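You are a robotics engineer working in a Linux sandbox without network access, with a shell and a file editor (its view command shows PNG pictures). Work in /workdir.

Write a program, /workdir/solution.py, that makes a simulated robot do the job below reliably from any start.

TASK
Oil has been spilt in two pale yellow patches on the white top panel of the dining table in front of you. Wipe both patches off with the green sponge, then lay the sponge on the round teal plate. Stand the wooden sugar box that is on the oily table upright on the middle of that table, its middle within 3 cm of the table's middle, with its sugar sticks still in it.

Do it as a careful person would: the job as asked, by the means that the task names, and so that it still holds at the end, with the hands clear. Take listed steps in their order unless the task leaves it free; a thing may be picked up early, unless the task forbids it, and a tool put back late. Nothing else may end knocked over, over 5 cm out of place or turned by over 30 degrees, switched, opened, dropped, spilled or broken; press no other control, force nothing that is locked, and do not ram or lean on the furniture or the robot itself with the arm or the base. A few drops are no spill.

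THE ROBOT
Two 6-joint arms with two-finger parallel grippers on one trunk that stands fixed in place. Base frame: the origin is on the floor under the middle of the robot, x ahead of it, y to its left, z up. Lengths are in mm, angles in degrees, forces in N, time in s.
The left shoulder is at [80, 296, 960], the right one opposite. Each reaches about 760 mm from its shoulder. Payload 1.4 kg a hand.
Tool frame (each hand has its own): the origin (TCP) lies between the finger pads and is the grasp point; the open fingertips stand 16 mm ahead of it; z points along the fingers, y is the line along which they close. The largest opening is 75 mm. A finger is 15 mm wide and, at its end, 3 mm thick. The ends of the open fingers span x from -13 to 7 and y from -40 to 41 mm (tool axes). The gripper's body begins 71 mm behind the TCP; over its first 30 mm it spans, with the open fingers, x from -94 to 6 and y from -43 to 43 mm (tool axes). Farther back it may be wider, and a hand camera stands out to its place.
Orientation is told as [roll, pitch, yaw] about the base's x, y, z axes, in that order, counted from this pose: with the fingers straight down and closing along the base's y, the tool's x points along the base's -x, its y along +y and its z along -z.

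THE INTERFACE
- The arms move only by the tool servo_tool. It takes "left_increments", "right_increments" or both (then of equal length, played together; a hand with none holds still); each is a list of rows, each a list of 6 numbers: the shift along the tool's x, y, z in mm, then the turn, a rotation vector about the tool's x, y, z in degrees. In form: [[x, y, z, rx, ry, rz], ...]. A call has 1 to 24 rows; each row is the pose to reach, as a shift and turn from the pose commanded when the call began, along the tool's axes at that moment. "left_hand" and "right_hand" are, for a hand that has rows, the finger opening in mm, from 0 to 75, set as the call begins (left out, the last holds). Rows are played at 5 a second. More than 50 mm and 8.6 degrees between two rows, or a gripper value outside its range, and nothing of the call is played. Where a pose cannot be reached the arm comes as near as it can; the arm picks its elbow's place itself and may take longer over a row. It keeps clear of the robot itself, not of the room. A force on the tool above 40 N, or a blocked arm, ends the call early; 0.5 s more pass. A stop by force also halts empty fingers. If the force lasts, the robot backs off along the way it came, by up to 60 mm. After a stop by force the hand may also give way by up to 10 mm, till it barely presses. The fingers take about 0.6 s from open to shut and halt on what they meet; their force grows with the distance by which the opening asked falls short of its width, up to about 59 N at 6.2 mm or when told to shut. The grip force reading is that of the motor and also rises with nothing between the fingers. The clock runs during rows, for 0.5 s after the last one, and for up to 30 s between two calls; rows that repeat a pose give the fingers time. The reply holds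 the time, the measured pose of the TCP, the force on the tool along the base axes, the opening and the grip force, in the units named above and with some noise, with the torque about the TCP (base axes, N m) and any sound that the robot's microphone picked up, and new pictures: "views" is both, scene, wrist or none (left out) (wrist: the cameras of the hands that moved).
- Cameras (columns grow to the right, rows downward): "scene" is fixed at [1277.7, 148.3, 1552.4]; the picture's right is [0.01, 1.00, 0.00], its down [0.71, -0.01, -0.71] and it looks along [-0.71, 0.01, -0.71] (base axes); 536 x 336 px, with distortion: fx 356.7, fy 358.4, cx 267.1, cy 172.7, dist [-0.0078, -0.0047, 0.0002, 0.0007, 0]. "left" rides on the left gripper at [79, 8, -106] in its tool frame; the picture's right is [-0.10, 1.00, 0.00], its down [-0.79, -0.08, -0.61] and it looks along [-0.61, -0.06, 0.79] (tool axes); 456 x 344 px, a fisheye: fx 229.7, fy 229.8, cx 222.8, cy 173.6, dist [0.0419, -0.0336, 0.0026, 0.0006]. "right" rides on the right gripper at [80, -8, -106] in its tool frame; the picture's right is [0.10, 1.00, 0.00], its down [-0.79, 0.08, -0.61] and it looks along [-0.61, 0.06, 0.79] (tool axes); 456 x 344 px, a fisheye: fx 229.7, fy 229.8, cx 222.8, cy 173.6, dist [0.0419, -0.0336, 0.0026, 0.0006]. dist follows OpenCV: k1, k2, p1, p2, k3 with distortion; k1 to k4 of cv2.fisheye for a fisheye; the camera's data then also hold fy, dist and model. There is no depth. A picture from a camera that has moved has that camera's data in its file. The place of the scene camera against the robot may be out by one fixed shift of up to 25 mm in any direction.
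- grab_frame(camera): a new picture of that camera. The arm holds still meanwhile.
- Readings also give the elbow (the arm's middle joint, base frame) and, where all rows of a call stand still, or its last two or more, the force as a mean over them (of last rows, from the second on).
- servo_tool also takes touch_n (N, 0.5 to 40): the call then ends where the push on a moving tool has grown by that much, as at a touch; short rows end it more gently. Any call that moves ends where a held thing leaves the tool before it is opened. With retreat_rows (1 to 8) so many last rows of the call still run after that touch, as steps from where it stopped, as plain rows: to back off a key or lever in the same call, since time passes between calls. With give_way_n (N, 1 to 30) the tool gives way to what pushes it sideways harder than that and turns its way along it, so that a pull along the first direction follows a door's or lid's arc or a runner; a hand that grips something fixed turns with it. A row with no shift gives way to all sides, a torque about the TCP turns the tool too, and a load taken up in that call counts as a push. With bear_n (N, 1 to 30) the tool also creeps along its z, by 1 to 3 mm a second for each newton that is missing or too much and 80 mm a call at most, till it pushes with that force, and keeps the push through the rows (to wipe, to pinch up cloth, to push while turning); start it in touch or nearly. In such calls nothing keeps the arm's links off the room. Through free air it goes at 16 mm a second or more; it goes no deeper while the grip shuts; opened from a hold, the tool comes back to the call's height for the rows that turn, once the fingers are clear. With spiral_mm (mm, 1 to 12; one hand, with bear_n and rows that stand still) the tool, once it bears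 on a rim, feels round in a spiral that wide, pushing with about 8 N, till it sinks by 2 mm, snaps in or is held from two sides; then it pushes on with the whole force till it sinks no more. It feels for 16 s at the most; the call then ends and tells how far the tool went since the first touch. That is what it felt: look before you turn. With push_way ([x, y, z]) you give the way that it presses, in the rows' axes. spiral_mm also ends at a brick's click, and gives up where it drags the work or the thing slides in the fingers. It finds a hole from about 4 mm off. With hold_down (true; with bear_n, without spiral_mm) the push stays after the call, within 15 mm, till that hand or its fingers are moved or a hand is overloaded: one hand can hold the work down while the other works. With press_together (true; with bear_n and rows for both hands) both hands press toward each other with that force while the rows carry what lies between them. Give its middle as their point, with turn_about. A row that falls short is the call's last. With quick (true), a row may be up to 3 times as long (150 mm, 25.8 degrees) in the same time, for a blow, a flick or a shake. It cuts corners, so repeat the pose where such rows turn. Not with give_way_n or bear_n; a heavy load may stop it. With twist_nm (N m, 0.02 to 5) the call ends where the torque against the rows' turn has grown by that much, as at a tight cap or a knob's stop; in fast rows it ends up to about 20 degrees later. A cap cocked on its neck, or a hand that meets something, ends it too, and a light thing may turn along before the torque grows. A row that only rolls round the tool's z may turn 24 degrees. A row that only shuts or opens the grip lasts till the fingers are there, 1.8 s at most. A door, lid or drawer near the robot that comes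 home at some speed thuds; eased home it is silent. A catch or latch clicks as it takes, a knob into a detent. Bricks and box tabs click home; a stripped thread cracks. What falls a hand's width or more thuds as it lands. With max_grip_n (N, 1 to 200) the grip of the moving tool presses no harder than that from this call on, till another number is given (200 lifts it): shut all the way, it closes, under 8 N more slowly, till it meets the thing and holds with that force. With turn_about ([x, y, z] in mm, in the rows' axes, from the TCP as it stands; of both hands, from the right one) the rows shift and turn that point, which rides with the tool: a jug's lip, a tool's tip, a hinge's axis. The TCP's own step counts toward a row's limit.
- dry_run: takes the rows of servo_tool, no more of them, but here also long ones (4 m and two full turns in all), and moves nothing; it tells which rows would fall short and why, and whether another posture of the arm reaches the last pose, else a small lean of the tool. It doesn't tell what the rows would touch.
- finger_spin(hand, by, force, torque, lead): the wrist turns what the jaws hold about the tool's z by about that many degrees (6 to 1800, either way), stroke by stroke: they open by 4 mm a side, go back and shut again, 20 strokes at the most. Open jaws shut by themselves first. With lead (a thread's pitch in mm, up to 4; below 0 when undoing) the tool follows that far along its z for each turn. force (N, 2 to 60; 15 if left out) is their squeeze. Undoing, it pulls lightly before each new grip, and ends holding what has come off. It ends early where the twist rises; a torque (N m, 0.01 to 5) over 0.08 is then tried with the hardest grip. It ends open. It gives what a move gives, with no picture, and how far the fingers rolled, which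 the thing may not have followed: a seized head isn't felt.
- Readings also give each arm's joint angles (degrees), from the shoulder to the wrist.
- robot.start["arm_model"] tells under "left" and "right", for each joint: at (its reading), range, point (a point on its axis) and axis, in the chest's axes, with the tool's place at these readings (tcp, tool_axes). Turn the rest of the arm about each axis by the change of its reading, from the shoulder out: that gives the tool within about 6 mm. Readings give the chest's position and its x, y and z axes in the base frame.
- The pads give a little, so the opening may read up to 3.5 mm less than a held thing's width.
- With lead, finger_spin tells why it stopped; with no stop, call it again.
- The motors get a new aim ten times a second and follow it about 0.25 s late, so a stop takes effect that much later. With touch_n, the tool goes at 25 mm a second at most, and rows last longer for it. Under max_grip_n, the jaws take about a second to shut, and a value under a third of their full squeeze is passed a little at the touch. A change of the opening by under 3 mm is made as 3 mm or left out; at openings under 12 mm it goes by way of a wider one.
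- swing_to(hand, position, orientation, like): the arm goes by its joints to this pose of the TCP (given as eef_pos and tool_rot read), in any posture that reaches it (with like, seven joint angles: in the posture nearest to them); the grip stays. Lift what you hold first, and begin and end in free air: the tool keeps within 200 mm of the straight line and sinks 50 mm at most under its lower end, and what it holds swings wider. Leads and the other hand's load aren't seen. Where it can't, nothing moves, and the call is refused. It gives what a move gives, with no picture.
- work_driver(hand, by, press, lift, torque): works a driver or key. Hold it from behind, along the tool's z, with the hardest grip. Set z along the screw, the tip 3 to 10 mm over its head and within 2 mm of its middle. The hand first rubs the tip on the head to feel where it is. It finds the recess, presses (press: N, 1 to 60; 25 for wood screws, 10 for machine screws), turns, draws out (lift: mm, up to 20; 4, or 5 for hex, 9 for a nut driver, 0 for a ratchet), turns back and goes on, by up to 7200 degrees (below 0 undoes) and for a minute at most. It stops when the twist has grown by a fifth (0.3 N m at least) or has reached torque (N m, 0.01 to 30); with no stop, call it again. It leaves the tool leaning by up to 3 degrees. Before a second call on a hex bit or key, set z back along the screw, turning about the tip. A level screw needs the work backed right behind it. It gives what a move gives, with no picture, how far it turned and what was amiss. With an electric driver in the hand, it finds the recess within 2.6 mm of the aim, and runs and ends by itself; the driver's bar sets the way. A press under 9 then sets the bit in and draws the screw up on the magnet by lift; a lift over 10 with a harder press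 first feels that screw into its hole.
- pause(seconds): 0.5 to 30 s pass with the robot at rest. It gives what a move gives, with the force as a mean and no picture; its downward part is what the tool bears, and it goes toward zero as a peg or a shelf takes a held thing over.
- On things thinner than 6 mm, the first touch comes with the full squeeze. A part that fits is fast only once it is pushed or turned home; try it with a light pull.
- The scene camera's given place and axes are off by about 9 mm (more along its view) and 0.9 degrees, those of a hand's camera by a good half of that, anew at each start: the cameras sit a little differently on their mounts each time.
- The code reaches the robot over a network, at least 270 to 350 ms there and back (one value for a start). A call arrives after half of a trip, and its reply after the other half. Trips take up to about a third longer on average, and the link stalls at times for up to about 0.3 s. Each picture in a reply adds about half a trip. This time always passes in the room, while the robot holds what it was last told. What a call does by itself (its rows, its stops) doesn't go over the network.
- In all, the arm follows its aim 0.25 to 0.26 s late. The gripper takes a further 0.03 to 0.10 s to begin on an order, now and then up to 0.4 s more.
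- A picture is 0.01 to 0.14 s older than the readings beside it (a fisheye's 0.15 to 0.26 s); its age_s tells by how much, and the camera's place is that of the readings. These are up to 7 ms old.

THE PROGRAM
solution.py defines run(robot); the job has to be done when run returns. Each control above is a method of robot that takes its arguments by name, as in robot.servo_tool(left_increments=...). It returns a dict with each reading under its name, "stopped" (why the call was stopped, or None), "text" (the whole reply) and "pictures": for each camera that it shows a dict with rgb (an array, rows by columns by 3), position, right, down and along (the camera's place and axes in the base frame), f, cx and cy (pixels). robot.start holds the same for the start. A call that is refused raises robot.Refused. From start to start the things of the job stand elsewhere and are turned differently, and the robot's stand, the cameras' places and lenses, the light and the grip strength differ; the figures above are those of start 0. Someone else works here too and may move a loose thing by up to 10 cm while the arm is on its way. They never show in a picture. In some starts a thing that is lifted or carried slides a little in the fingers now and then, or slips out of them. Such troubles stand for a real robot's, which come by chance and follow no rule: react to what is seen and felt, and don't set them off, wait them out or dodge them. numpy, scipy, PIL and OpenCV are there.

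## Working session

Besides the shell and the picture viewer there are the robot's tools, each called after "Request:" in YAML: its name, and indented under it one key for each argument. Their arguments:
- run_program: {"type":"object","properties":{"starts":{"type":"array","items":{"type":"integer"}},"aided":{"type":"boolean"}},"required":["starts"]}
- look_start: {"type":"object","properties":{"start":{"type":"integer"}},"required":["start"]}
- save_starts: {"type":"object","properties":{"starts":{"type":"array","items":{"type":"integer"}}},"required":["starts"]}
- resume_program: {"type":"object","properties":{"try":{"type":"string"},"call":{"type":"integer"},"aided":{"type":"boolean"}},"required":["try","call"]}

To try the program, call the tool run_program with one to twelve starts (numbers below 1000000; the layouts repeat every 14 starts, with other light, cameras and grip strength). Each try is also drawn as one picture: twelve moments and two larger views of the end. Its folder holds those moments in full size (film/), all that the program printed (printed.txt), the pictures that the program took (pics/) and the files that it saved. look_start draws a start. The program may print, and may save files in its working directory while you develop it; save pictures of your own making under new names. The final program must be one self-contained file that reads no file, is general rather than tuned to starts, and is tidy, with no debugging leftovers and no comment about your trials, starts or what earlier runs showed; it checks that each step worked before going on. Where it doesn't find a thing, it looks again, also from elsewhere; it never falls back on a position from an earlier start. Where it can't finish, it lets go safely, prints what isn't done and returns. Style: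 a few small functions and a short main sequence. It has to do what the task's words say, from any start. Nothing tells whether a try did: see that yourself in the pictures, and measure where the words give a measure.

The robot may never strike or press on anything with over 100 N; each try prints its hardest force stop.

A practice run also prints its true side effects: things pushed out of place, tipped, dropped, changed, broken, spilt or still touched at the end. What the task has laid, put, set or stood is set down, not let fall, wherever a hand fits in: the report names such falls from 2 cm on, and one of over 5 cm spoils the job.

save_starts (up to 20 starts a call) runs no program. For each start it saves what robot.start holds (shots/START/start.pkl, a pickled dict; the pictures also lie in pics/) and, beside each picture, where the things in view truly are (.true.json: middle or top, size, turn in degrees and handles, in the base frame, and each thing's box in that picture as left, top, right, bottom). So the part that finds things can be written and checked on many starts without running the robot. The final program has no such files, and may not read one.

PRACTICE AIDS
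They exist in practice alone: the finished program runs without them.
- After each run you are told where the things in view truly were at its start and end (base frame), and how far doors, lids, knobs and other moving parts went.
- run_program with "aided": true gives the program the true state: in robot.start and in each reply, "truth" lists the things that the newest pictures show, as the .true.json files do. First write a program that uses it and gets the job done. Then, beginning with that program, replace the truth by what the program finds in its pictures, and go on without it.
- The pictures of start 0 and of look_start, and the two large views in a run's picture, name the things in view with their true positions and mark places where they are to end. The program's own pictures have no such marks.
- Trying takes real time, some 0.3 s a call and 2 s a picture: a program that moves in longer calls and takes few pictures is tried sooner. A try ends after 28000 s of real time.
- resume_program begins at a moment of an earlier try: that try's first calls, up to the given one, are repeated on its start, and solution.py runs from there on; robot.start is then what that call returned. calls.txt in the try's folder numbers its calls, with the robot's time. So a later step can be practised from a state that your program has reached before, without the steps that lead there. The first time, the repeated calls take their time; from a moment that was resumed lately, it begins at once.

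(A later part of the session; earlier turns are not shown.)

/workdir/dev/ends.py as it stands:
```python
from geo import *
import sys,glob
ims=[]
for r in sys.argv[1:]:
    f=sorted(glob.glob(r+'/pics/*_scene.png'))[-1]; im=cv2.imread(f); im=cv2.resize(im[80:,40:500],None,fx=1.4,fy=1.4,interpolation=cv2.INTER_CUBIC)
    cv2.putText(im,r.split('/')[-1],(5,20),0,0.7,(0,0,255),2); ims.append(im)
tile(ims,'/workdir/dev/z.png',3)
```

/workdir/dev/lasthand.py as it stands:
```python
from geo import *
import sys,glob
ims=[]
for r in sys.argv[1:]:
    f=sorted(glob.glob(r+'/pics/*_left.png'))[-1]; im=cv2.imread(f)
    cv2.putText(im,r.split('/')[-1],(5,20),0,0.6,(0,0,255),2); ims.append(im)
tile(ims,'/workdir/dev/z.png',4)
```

View /workdir/dev/z_ends043.png

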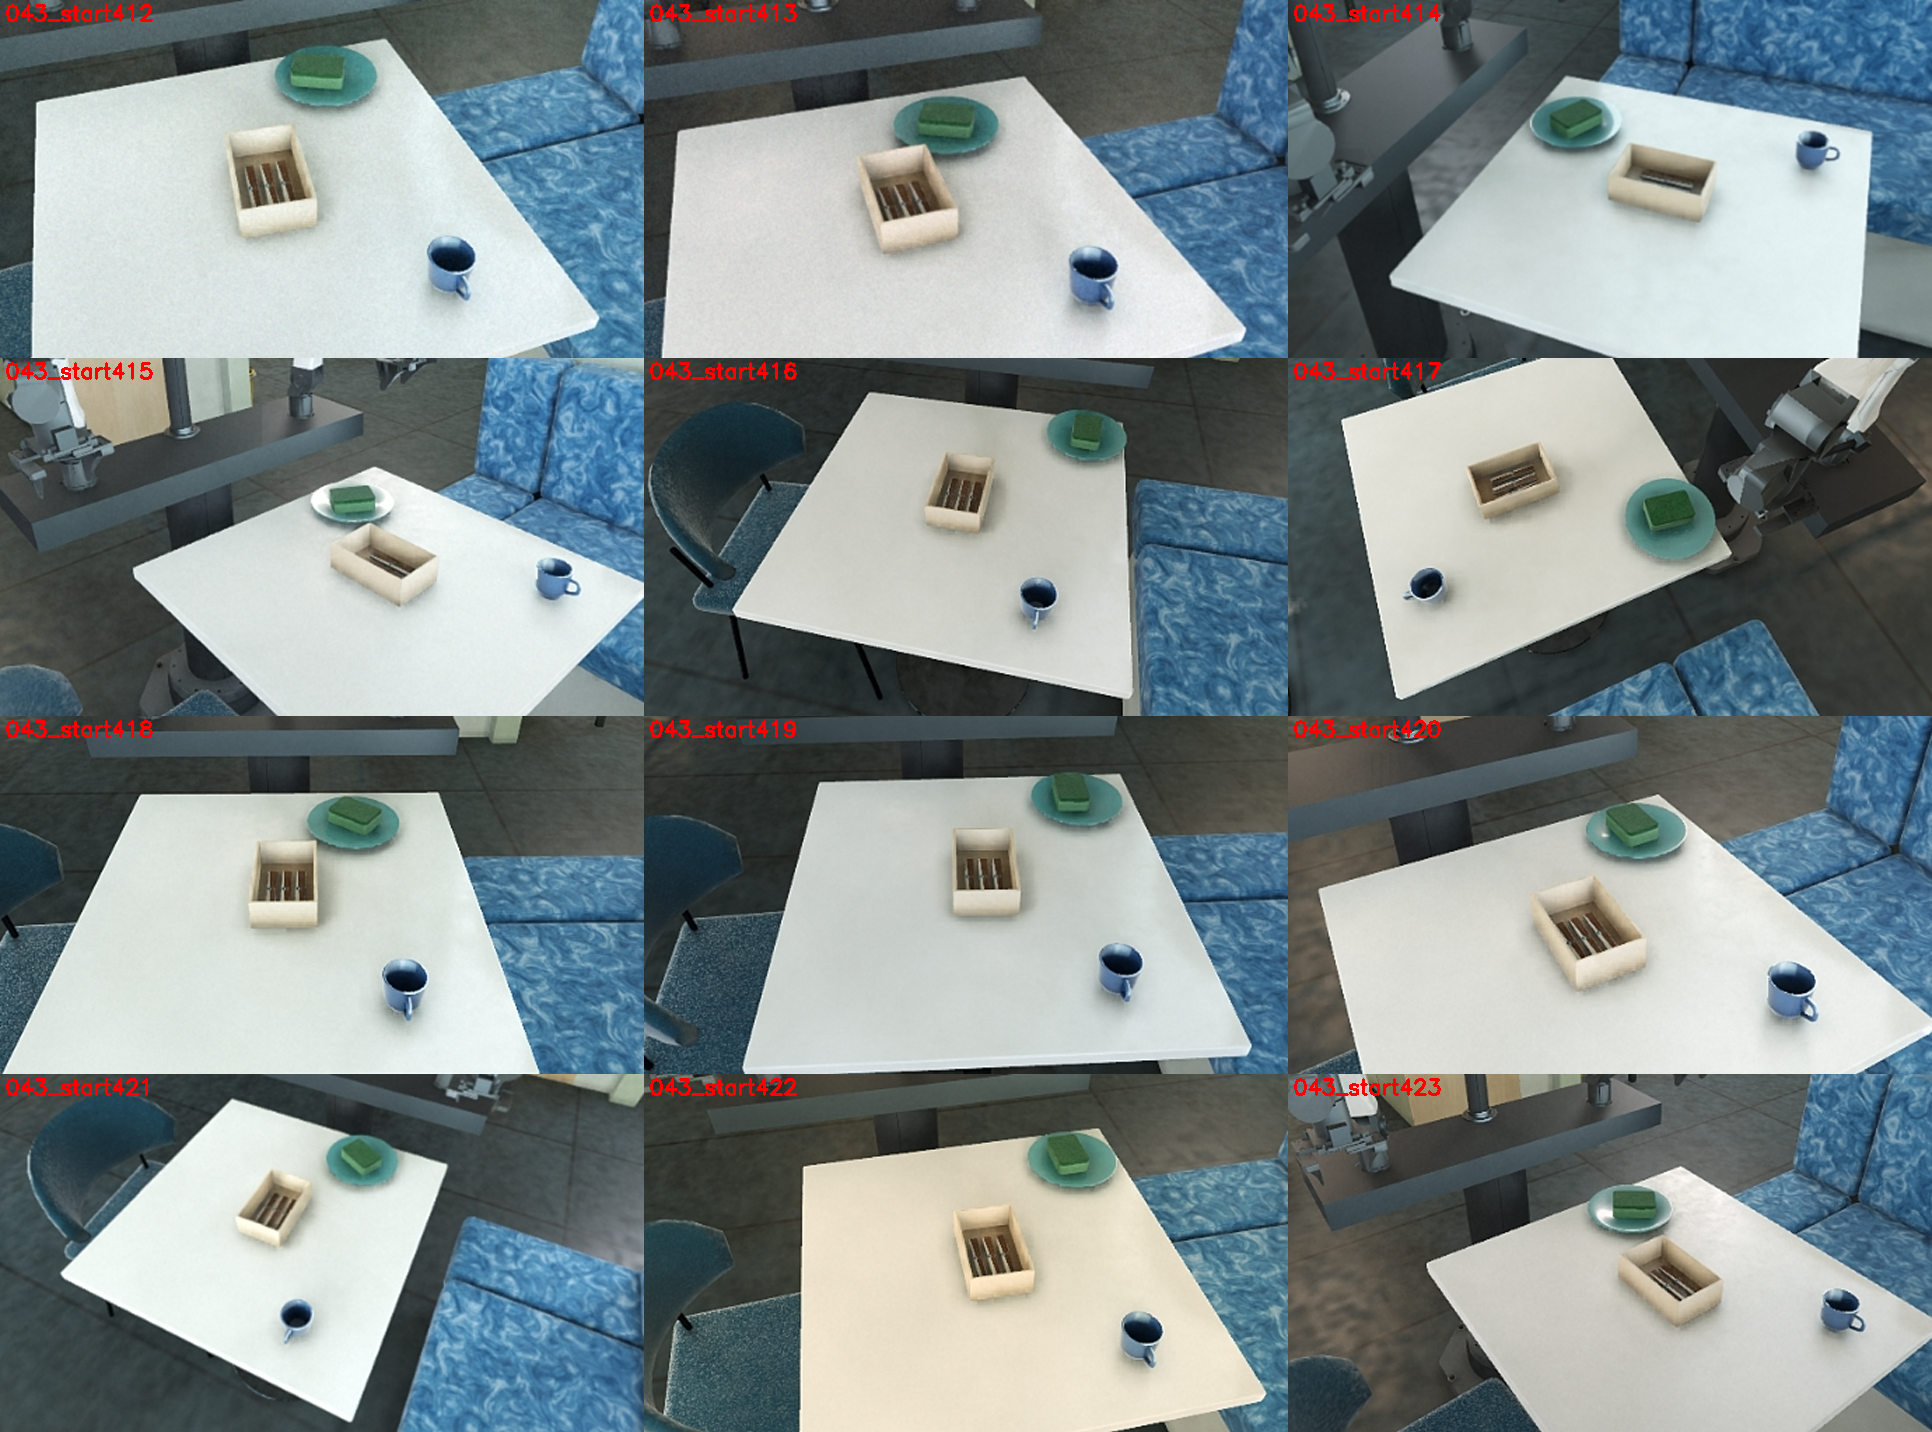

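View /workdir/dev/z_hand043.png

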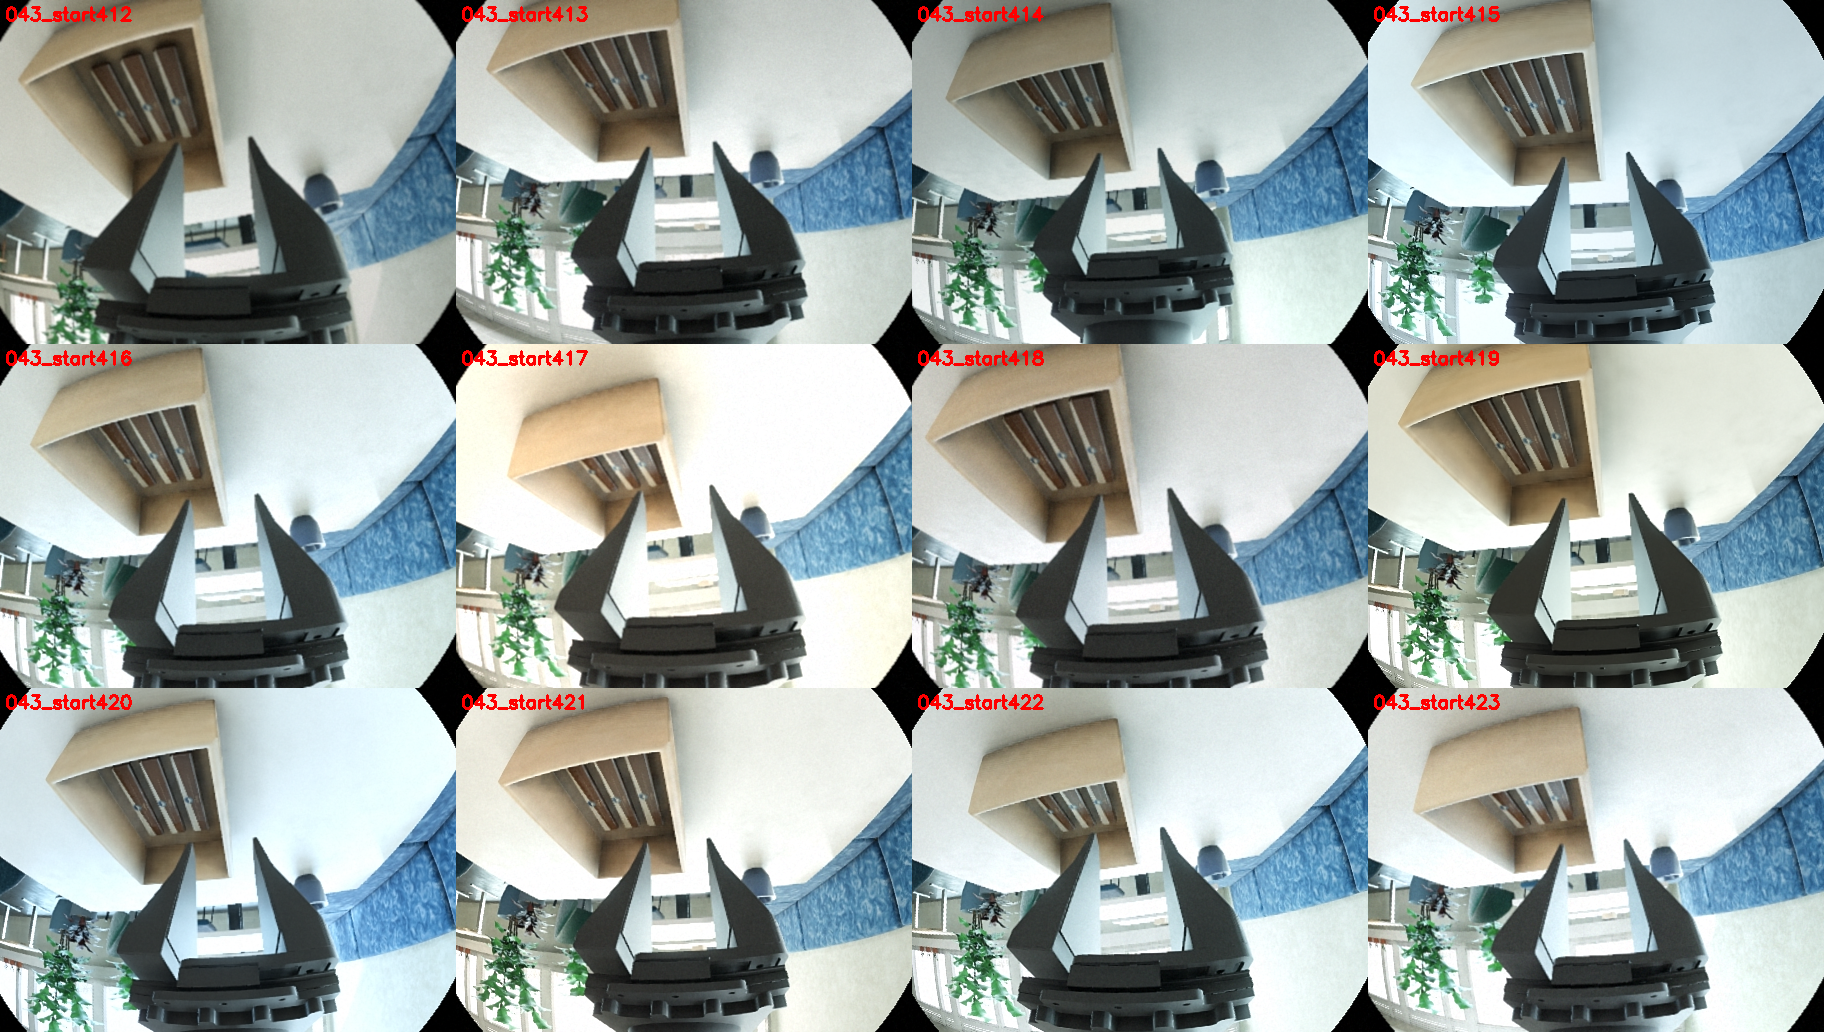

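Request:
run_program:
  starts: [424,425,426,427,428,429,430,431,432,433,434,435]

```text
start 424: the program ran to its end; ended at 180 s after 102 calls; force stops 0; side effects: none; picture: runs/044_start424/film.png
truly, at the start (base frame, mm): sponge middle [450.0, -200.0, 766.0]; teal plate middle [409.0, 221.0, 758.0], turned 46.0 degrees; wooden sugar box middle [680.0, 141.0, 777.0], turned 0.0 degrees; first dining table top [605.0, -10.0, 750.0], turned 0.0 degrees; sugar stick middle [680.0, 116.0, 759.0], turned 0.0 degrees; sugar stick middle [680.0, 141.0, 759.0], turned 0.0 degrees; sugar stick middle [680.0, 166.0, 759.0], turned 0.0 degrees
truly, at the end (base frame, mm): sponge middle [404.0, 224.0, 772.0]; teal plate middle [409.0, 221.0, 758.0], turned 46.0 degrees; wooden sugar box middle [608.0, -13.0, 777.0], turned 2.0 degrees; first dining table top [605.0, -10.0, 750.0], turned 0.0 degrees

start 425: the program ran to its end; ended at 190 s after 112 calls; force stops 0; side effects: none; picture: runs/044_start425/film.png
truly, at the start (base frame, mm): sponge middle [450.0, -150.0, 766.0]; teal plate middle [359.0, 164.0, 758.0], turned -178.0 degrees; wooden sugar box middle [599.0, 187.0, 777.0], turned 0.0 degrees; first dining table top [605.0, 40.0, 750.0], turned 0.0 degrees; sugar stick middle [599.0, 162.0, 759.0], turned 0.0 degrees; sugar stick middle [599.0, 187.0, 759.0], turned 0.0 degrees; sugar stick middle [599.0, 212.0, 759.0], turned 0.0 degrees
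truly, at the end (base frame, mm): sponge middle [361.0, 156.0, 772.0]; teal plate middle [359.0, 164.0, 758.0], turned -178.0 degrees; wooden sugar box middle [602.0, 37.0, 777.0], turned 1.0 degrees; first dining table top [605.0, 40.0, 750.0], turned 0.0 degrees

start 426: the program ran to its end; ended at 187 s after 105 calls; force stops 0; side effects: none; picture: runs/044_start426/film.png
truly, at the start (base frame, mm): sponge middle [400.0, -200.0, 766.0]; teal plate middle [313.0, 165.0, 758.0], turned 66.0 degrees; wooden sugar box middle [537.0, 142.0, 777.0], turned 0.0 degrees; first dining table top [555.0, -10.0, 750.0], turned 0.0 degrees; sugar stick middle [537.0, 142.0, 759.0], turned 0.0 degrees; sugar stick middle [537.0, 117.0, 759.0], turned 0.0 degrees; sugar stick middle [537.0, 167.0, 759.0], turned 0.0 degrees
truly, at the end (base frame, mm): sponge middle [326.0, 151.0, 773.0]; teal plate middle [313.0, 165.0, 758.0], turned 66.0 degrees; wooden sugar box middle [553.0, 1.0, 777.0], turned -7.0 degrees; first dining table top [555.0, -10.0, 750.0], turned 0.0 degrees

start 427: the program ran to its end; ended at 213 s after 123 calls; force stops 0; side effects: none; picture: runs/044_start427/film.png
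truly, at the start (base frame, mm): sponge middle [400.0, -150.0, 766.0]; teal plate middle [358.0, 162.0, 758.0], turned 86.0 degrees; wooden sugar box middle [659.0, 166.0, 777.0], turned 0.0 degrees; first dining table top [555.0, 40.0, 750.0], turned 0.0 degrees; sugar stick middle [659.0, 141.0, 759.0], turned 0.0 degrees; sugar stick middle [659.0, 166.0, 759.0], turned 0.0 degrees; sugar stick middle [659.0, 191.0, 759.0], turned 0.0 degrees
truly, at the end (base frame, mm): sponge middle [359.0, 158.0, 772.0]; teal plate middle [358.0, 162.0, 758.0], turned 86.0 degrees; wooden sugar box middle [551.0, 36.0, 777.0], turned 0.0 degrees; first dining table top [555.0, 40.0, 750.0], turned 0.0 degrees

start 428: the program ran to its end; ended at 197 s after 114 calls; force stops 0; side effects: none; picture: runs/044_start428/film.png
truly, at the start (base frame, mm): sponge middle [450.0, -100.0, 766.0]; teal plate middle [371.0, 236.0, 758.0], turned 155.0 degrees; wooden sugar box middle [661.0, 245.0, 777.0], turned 0.0 degrees; first dining table top [605.0, 90.0, 750.0], turned 0.0 degrees; sugar stick middle [661.0, 220.0, 759.0], turned 0.0 degrees; sugar stick middle [661.0, 245.0, 759.0], turned 0.0 degrees; sugar stick middle [661.0, 270.0, 759.0], turned 0.0 degrees
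truly, at the end (base frame, mm): sponge middle [374.0, 238.0, 772.0]; teal plate middle [371.0, 236.0, 758.0], turned 155.0 degrees; wooden sugar box middle [604.0, 90.0, 777.0], turned -1.0 degrees; first dining table top [605.0, 90.0, 750.0], turned 0.0 degrees

start 429: the program ran to its end; ended at 186 s after 109 calls; force stops 0; side effects: none; picture: runs/044_start429/film.png
truly, at the start (base frame, mm): sponge middle [450.0, -150.0, 766.0]; teal plate middle [374.0, 184.0, 758.0], turned -111.0 degrees; wooden sugar box middle [618.0, 128.0, 777.0], turned 0.0 degrees; first dining table top [605.0, 40.0, 750.0], turned 0.0 degrees; sugar stick middle [618.0, 128.0, 759.0], turned 0.0 degrees; sugar stick middle [618.0, 153.0, 759.0], turned 0.0 degrees; sugar stick middle [618.0, 103.0, 759.0], turned 0.0 degrees
truly, at the end (base frame, mm): sponge middle [371.0, 183.0, 772.0]; teal plate middle [374.0, 184.0, 758.0], turned -111.0 degrees; wooden sugar box middle [599.0, 43.0, 777.0], turned 3.0 degrees; first dining table top [605.0, 40.0, 750.0], turned 0.0 degrees

start 430: the program ran to its end; ended at 242 s after 138 calls; force stops 0; side effects: none; picture: runs/044_start430/film.png
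truly, at the start (base frame, mm): sponge middle [450.0, -150.0, 766.0]; teal plate middle [345.0, 287.0, 758.0], turned -107.0 degrees; wooden sugar box middle [626.0, 212.0, 777.0], turned 0.0 degrees; first dining table top [605.0, 40.0, 750.0], turned 0.0 degrees; sugar stick middle [626.0, 187.0, 759.0], turned 0.0 degrees; sugar stick middle [626.0, 212.0, 759.0], turned 0.0 degrees; sugar stick middle [626.0, 237.0, 759.0], turned 0.0 degrees
truly, at the end (base frame, mm): sponge middle [350.0, 287.0, 772.0]; teal plate middle [345.0, 287.0, 758.0], turned -107.0 degrees; wooden sugar box middle [602.0, 43.0, 777.0], turned -1.0 degrees; first dining table top [605.0, 40.0, 750.0], turned 0.0 degrees

start 431: the program ran to its end; ended at 248 s after 138 calls; force stops 0; side effects: none; picture: runs/044_start431/film.png
truly, at the start (base frame, mm): sponge middle [388.0, -77.0, 766.0]; teal plate middle [395.0, 261.0, 758.0], turned -14.0 degrees; wooden sugar box middle [674.0, 167.0, 777.0], turned 0.0 degrees; first dining table top [655.0, 40.0, 750.0], turned 0.0 degrees; sugar stick middle [674.0, 142.0, 759.0], turned 0.0 degrees; sugar stick middle [674.0, 167.0, 759.0], turned 0.0 degrees; sugar stick middle [674.0, 192.0, 759.0], turned 0.0 degrees
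truly, at the end (base frame, mm): sponge middle [393.0, 246.0, 772.0]; teal plate middle [395.0, 261.0, 758.0], turned -14.0 degrees; wooden sugar box middle [654.0, 45.0, 777.0], turned -1.0 degrees; first dining table top [655.0, 40.0, 750.0], turned 0.0 degrees

start 432: the program ran to its end; ended at 191 s after 108 calls; force stops 0; side effects: none; picture: runs/044_start432/film.png
truly, at the start (base frame, mm): sponge middle [450.0, -150.0, 766.0]; teal plate middle [398.0, 176.0, 758.0], turned 92.0 degrees; wooden sugar box middle [640.0, 180.0, 777.0], turned 0.0 degrees; first dining table top [605.0, 40.0, 750.0], turned 0.0 degrees; sugar stick middle [640.0, 180.0, 759.0], turned 0.0 degrees; sugar stick middle [640.0, 155.0, 759.0], turned 0.0 degrees; sugar stick middle [640.0, 205.0, 759.0], turned 0.0 degrees
truly, at the end (base frame, mm): sponge middle [385.0, 178.0, 772.0]; teal plate middle [398.0, 176.0, 758.0], turned 92.0 degrees; wooden sugar box middle [607.0, 45.0, 777.0], turned 1.0 degrees; first dining table top [605.0, 40.0, 750.0], turned 0.0 degrees

start 433: the program ran to its end; ended at 241 s after 136 calls; force stops 0; side effects: none; picture: runs/044_start433/film.png
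truly, at the start (base frame, mm): sponge middle [450.0, -100.0, 766.0]; teal plate middle [372.0, 305.0, 758.0], turned -157.0 degrees; wooden sugar box middle [660.0, 293.0, 777.0], turned 0.0 degrees; first dining table top [605.0, 90.0, 750.0], turned 0.0 degrees; sugar stick middle [660.0, 268.0, 759.0], turned 0.0 degrees; sugar stick middle [660.0, 293.0, 759.0], turned 0.0 degrees; sugar stick middle [660.0, 318.0, 759.0], turned 0.0 degrees
truly, at the end (base frame, mm): sponge middle [368.0, 292.0, 772.0]; teal plate middle [372.0, 305.0, 758.0], turned -157.0 degrees; wooden sugar box middle [608.0, 92.0, 777.0], turned -2.0 degrees; first dining table top [605.0, 90.0, 750.0], turned 0.0 degrees

start 434: the program ran to its end; ended at 247 s after 140 calls; force stops 0; side effects: none; picture: runs/044_start434/film.png
truly, at the start (base frame, mm): sponge middle [334.0, -64.0, 766.0]; teal plate middle [377.0, 308.0, 758.0], turned 15.0 degrees; wooden sugar box middle [615.0, 223.0, 777.0], turned 0.0 degrees; first dining table top [605.0, 90.0, 750.0], turned 0.0 degrees; sugar stick middle [615.0, 198.0, 759.0], turned 0.0 degrees; sugar stick middle [615.0, 223.0, 759.0], turned 0.0 degrees; sugar stick middle [615.0, 248.0, 759.0], turned 0.0 degrees
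truly, at the end (base frame, mm): sponge middle [379.0, 301.0, 772.0]; teal plate middle [377.0, 308.0, 758.0], turned 15.0 degrees; wooden sugar box middle [604.0, 94.0, 777.0], turned -1.0 degrees; first dining table top [605.0, 90.0, 750.0], turned 0.0 degrees

start 435: the program ran to its end; ended at 198 s after 108 calls; force stops 0; side effects: none; picture: runs/044_start435/film.png
truly, at the start (base frame, mm): sponge middle [450.0, -150.0, 766.0]; teal plate middle [355.0, 168.0, 758.0], turned 19.0 degrees; wooden sugar box middle [606.0, 164.0, 777.0], turned 0.0 degrees; first dining table top [605.0, 40.0, 750.0], turned 0.0 degrees; sugar stick middle [606.0, 164.0, 759.0], turned 0.0 degrees; sugar stick middle [606.0, 189.0, 759.0], turned 0.0 degrees; sugar stick middle [606.0, 139.0, 759.0], turned 0.0 degrees
truly, at the end (base frame, mm): sponge middle [360.0, 168.0, 772.0]; teal plate middle [355.0, 168.0, 758.0], turned 19.0 degrees; wooden sugar box middle [600.0, 43.0, 777.0], turned 0.0 degrees; first dining table top [605.0, 40.0, 750.0], turned 0.0 degrees
```

Request:
run_program:
  starts: [436,437,438,439,440,441,442,443,444,445,446,447]

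```text
start 436: the program ran to its end; ended at 244 s after 140 calls; force stops 0; side effects: none; picture: runs/045_start436/film.png
truly, at the start (base frame, mm): sponge middle [459.0, -67.0, 766.0]; teal plate middle [375.0, 323.0, 758.0], turned 72.0 degrees; wooden sugar box middle [712.0, 183.0, 777.0], turned 0.0 degrees; first dining table top [605.0, 90.0, 750.0], turned 0.0 degrees
truly, at the end (base frame, mm): sponge middle [371.0, 317.0, 772.0]; teal plate middle [375.0, 323.0, 758.0], turned 72.0 degrees; wooden sugar box middle [609.0, 92.0, 777.0], turned -2.0 degrees; first dining table top [605.0, 90.0, 750.0], turned 0.0 degrees

start 437: the program ran to its end; ended at 200 s after 116 calls; force stops 0; side effects: none; picture: runs/045_start437/film.png
truly, at the start (base frame, mm): sponge middle [500.0, -150.0, 766.0]; teal plate middle [406.0, 141.0, 758.0], turned -93.0 degrees; wooden sugar box middle [679.0, 273.0, 777.0], turned 0.0 degrees; first dining table top [655.0, 40.0, 750.0], turned 0.0 degrees; sugar stick middle [679.0, 248.0, 759.0], turned 0.0 degrees; sugar stick middle [679.0, 273.0, 759.0], turned 0.0 degrees; sugar stick middle [679.0, 298.0, 759.0], turned 0.0 degrees
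truly, at the end (base frame, mm): sponge middle [408.0, 141.0, 772.0]; teal plate middle [406.0, 141.0, 758.0], turned -94.0 degrees; wooden sugar box middle [655.0, 33.0, 777.0], turned 1.0 degrees; first dining table top [655.0, 40.0, 750.0], turned 0.0 degrees

start 438: the program ran to its end; ended at 188 s after 109 calls; force stops 0; side effects: none; picture: runs/045_start438/film.png
truly, at the start (base frame, mm): sponge middle [450.0, -200.0, 766.0]; teal plate middle [409.0, 221.0, 758.0], turned 46.0 degrees; wooden sugar box middle [680.0, 141.0, 777.0], turned 0.0 degrees; first dining table top [605.0, -10.0, 750.0], turned 0.0 degrees; sugar stick middle [680.0, 116.0, 759.0], turned 0.0 degrees; sugar stick middle [680.0, 141.0, 759.0], turned 0.0 degrees; sugar stick middle [680.0, 166.0, 759.0], turned 0.0 degrees
truly, at the end (base frame, mm): sponge middle [415.0, 222.0, 772.0]; teal plate middle [409.0, 221.0, 758.0], turned 46.0 degrees; wooden sugar box middle [605.0, -12.0, 777.0], turned 2.0 degrees; first dining table top [605.0, -10.0, 750.0], turned 0.0 degrees

start 439: the program ran to its end; ended at 189 s after 108 calls; force stops 0; side effects: none; picture: runs/045_start439/film.png
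truly, at the start (base frame, mm): sponge middle [450.0, -150.0, 766.0]; teal plate middle [359.0, 164.0, 758.0], turned -178.0 degrees; wooden sugar box middle [599.0, 187.0, 777.0], turned 0.0 degrees; first dining table top [605.0, 40.0, 750.0], turned 0.0 degrees; sugar stick middle [599.0, 162.0, 759.0], turned 0.0 degrees; sugar stick middle [599.0, 187.0, 759.0], turned 0.0 degrees; sugar stick middle [599.0, 212.0, 759.0], turned 0.0 degrees
truly, at the end (base frame, mm): sponge middle [361.0, 159.0, 772.0]; teal plate middle [359.0, 164.0, 758.0], turned -178.0 degrees; wooden sugar box middle [602.0, 44.0, 777.0], turned 2.0 degrees; first dining table top [605.0, 40.0, 750.0], turned 0.0 degrees

start 440: the program ran to its end; ended at 191 s after 108 calls; force stops 0; side effects: none; picture: runs/045_start440/film.png
truly, at the start (base frame, mm): sponge middle [400.0, -200.0, 766.0]; teal plate middle [313.0, 165.0, 758.0], turned 66.0 degrees; wooden sugar box middle [537.0, 142.0, 777.0], turned 0.0 degrees; first dining table top [555.0, -10.0, 750.0], turned 0.0 degrees; sugar stick middle [537.0, 117.0, 759.0], turned 0.0 degrees; sugar stick middle [537.0, 142.0, 759.0], turned 0.0 degrees; sugar stick middle [537.0, 167.0, 759.0], turned 0.0 degrees
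truly, at the end (base frame, mm): sponge middle [313.0, 149.0, 773.0]; teal plate middle [313.0, 165.0, 758.0], turned 66.0 degrees; wooden sugar box middle [559.0, 0.0, 777.0], turned -5.0 degrees; first dining table top [555.0, -10.0, 750.0], turned 0.0 degrees

start 441: the program ran to its end; ended at 193 s after 111 calls; force stops 0; side effects: none; picture: runs/045_start441/film.png
truly, at the start (base frame, mm): sponge middle [400.0, -150.0, 766.0]; teal plate middle [358.0, 162.0, 758.0], turned 86.0 degrees; wooden sugar box middle [659.0, 166.0, 777.0], turned 0.0 degrees; first dining table top [555.0, 40.0, 750.0], turned 0.0 degrees; sugar stick middle [659.0, 191.0, 759.0], turned 0.0 degrees; sugar stick middle [659.0, 166.0, 759.0], turned 0.0 degrees; sugar stick middle [659.0, 141.0, 759.0], turned 0.0 degrees
truly, at the end (base frame, mm): sponge middle [358.0, 161.0, 772.0]; teal plate middle [358.0, 162.0, 758.0], turned 86.0 degrees; wooden sugar box middle [553.0, 40.0, 777.0], turned 0.0 degrees; first dining table top [555.0, 40.0, 750.0], turned 0.0 degrees

start 442: the program ran to its end; ended at 200 s after 112 calls; force stops 0; side effects: none; picture: runs/045_start442/film.png
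truly, at the start (base frame, mm): sponge middle [450.0, -100.0, 766.0]; teal plate middle [371.0, 236.0, 758.0], turned 155.0 degrees; wooden sugar box middle [661.0, 245.0, 777.0], turned 0.0 degrees; first dining table top [605.0, 90.0, 750.0], turned 0.0 degrees; sugar stick middle [661.0, 220.0, 759.0], turned 0.0 degrees; sugar stick middle [661.0, 245.0, 759.0], turned 0.0 degrees; sugar stick middle [661.0, 270.0, 759.0], turned 0.0 degrees
truly, at the end (base frame, mm): sponge middle [373.0, 237.0, 772.0]; teal plate middle [371.0, 236.0, 758.0], turned 155.0 degrees; wooden sugar box middle [605.0, 87.0, 777.0], turned -1.0 degrees; first dining table top [605.0, 90.0, 750.0], turned 0.0 degrees

start 443: the program ran to its end; ended at 188 s after 108 calls; force stops 0; side effects: none; picture: runs/045_start443/film.png
truly, at the start (base frame, mm): sponge middle [450.0, -150.0, 766.0]; teal plate middle [374.0, 184.0, 758.0], turned -111.0 degrees; wooden sugar box middle [618.0, 128.0, 777.0], turned 0.0 degrees; first dining table top [605.0, 40.0, 750.0], turned 0.0 degrees; sugar stick middle [618.0, 153.0, 759.0], turned 0.0 degrees; sugar stick middle [618.0, 128.0, 759.0], turned 0.0 degrees; sugar stick middle [618.0, 103.0, 759.0], turned 0.0 degrees
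truly, at the end (base frame, mm): sponge middle [375.0, 185.0, 772.0]; teal plate middle [374.0, 184.0, 758.0], turned -111.0 degrees; wooden sugar box middle [599.0, 39.0, 777.0], turned 3.0 degrees; first dining table top [605.0, 40.0, 750.0], turned 0.0 degrees

start 444: the program ran to its end; ended at 236 s after 133 calls; force stops 0; side effects: none; picture: runs/045_start444/film.png
truly, at the start (base frame, mm): sponge middle [450.0, -150.0, 766.0]; teal plate middle [345.0, 287.0, 758.0], turned -107.0 degrees; wooden sugar box middle [626.0, 212.0, 777.0], turned 0.0 degrees; first dining table top [605.0, 40.0, 750.0], turned 0.0 degrees; sugar stick middle [626.0, 187.0, 759.0], turned 0.0 degrees; sugar stick middle [626.0, 212.0, 759.0], turned 0.0 degrees; sugar stick middle [626.0, 237.0, 759.0], turned 0.0 degrees
truly, at the end (base frame, mm): sponge middle [348.0, 286.0, 772.0]; teal plate middle [345.0, 287.0, 758.0], turned -107.0 degrees; wooden sugar box middle [599.0, 33.0, 777.0], turned -1.0 degrees; first dining table top [605.0, 40.0, 750.0], turned 0.0 degrees

start 445: the program ran to its end; ended at 242 s after 139 calls; force stops 0; side effects: none; picture: runs/045_start445/film.png
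truly, at the start (base frame, mm): sponge middle [388.0, -77.0, 766.0]; teal plate middle [395.0, 261.0, 758.0], turned -14.0 degrees; wooden sugar box middle [674.0, 167.0, 777.0], turned 0.0 degrees; first dining table top [655.0, 40.0, 750.0], turned 0.0 degrees; sugar stick middle [674.0, 142.0, 759.0], turned 0.0 degrees; sugar stick middle [674.0, 167.0, 759.0], turned 0.0 degrees; sugar stick middle [674.0, 192.0, 759.0], turned 0.0 degrees
truly, at the end (base frame, mm): sponge middle [389.0, 248.0, 772.0]; teal plate middle [395.0, 261.0, 758.0], turned -14.0 degrees; wooden sugar box middle [658.0, 41.0, 777.0], turned 0.0 degrees; first dining table top [655.0, 40.0, 750.0], turned 0.0 degrees

start 446: the program ran to its end; ended at 189 s after 112 calls; force stops 0; side effects: none; picture: runs/045_start446/film.png
truly, at the start (base frame, mm): sponge middle [450.0, -150.0, 766.0]; teal plate middle [398.0, 176.0, 758.0], turned 92.0 degrees; wooden sugar box middle [640.0, 180.0, 777.0], turned 0.0 degrees; first dining table top [605.0, 40.0, 750.0], turned 0.0 degrees; sugar stick middle [640.0, 155.0, 759.0], turned 0.0 degrees; sugar stick middle [640.0, 180.0, 759.0], turned 0.0 degrees; sugar stick middle [640.0, 205.0, 759.0], turned 0.0 degrees
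truly, at the end (base frame, mm): sponge middle [393.0, 180.0, 772.0]; teal plate middle [398.0, 176.0, 758.0], turned 92.0 degrees; wooden sugar box middle [606.0, 47.0, 777.0], turned 1.0 degrees; first dining table top [605.0, 40.0, 750.0], turned 0.0 degrees

start 447: the program ran to its end; ended at 235 s after 142 calls; force stops 0; side effects: none; picture: runs/045_start447/film.png
truly, at the start (base frame, mm): sponge middle [450.0, -100.0, 766.0]; teal plate middle [372.0, 305.0, 758.0], turned -157.0 degrees; wooden sugar box middle [660.0, 293.0, 777.0], turned 0.0 degrees; first dining table top [605.0, 90.0, 750.0], turned 0.0 degrees; sugar stick middle [660.0, 268.0, 759.0], turned 0.0 degrees; sugar stick middle [660.0, 293.0, 759.0], turned 0.0 degrees; sugar stick middle [660.0, 318.0, 759.0], turned 0.0 degrees
truly, at the end (base frame, mm): sponge middle [375.0, 291.0, 772.0]; teal plate middle [372.0, 305.0, 758.0], turned -157.0 degrees; wooden sugar box middle [600.0, 96.0, 777.0], turned -3.0 degrees; first dining table top [605.0, 90.0, 750.0], turned 0.0 degrees
```

```bash
cd /workdir/dev; export OMP_NUM_THREADS=1 OPENBLAS_NUM_THREADS=1; for d in ../runs/04[45]_*; do t=$(cat $d/printed.txt); [ -n "$t" ] && echo "$d: $t"; done; echo printed-checked; for r in 044 045; do python ends.py ../runs/${r}_*; cp z.png z_ends$r.png; done; python lasthand.py ../runs/04[45]_*; python - <<'E'
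import cv2
im=cv2.imread('/workdir/dev/z.png'); cv2.imwrite('/workdir/dev/z_hand044.png',cv2.resize(im,None,fx=.75,fy=.75,interpolation=cv2.INTER_AREA))
E
```

```text
printed-checked
```

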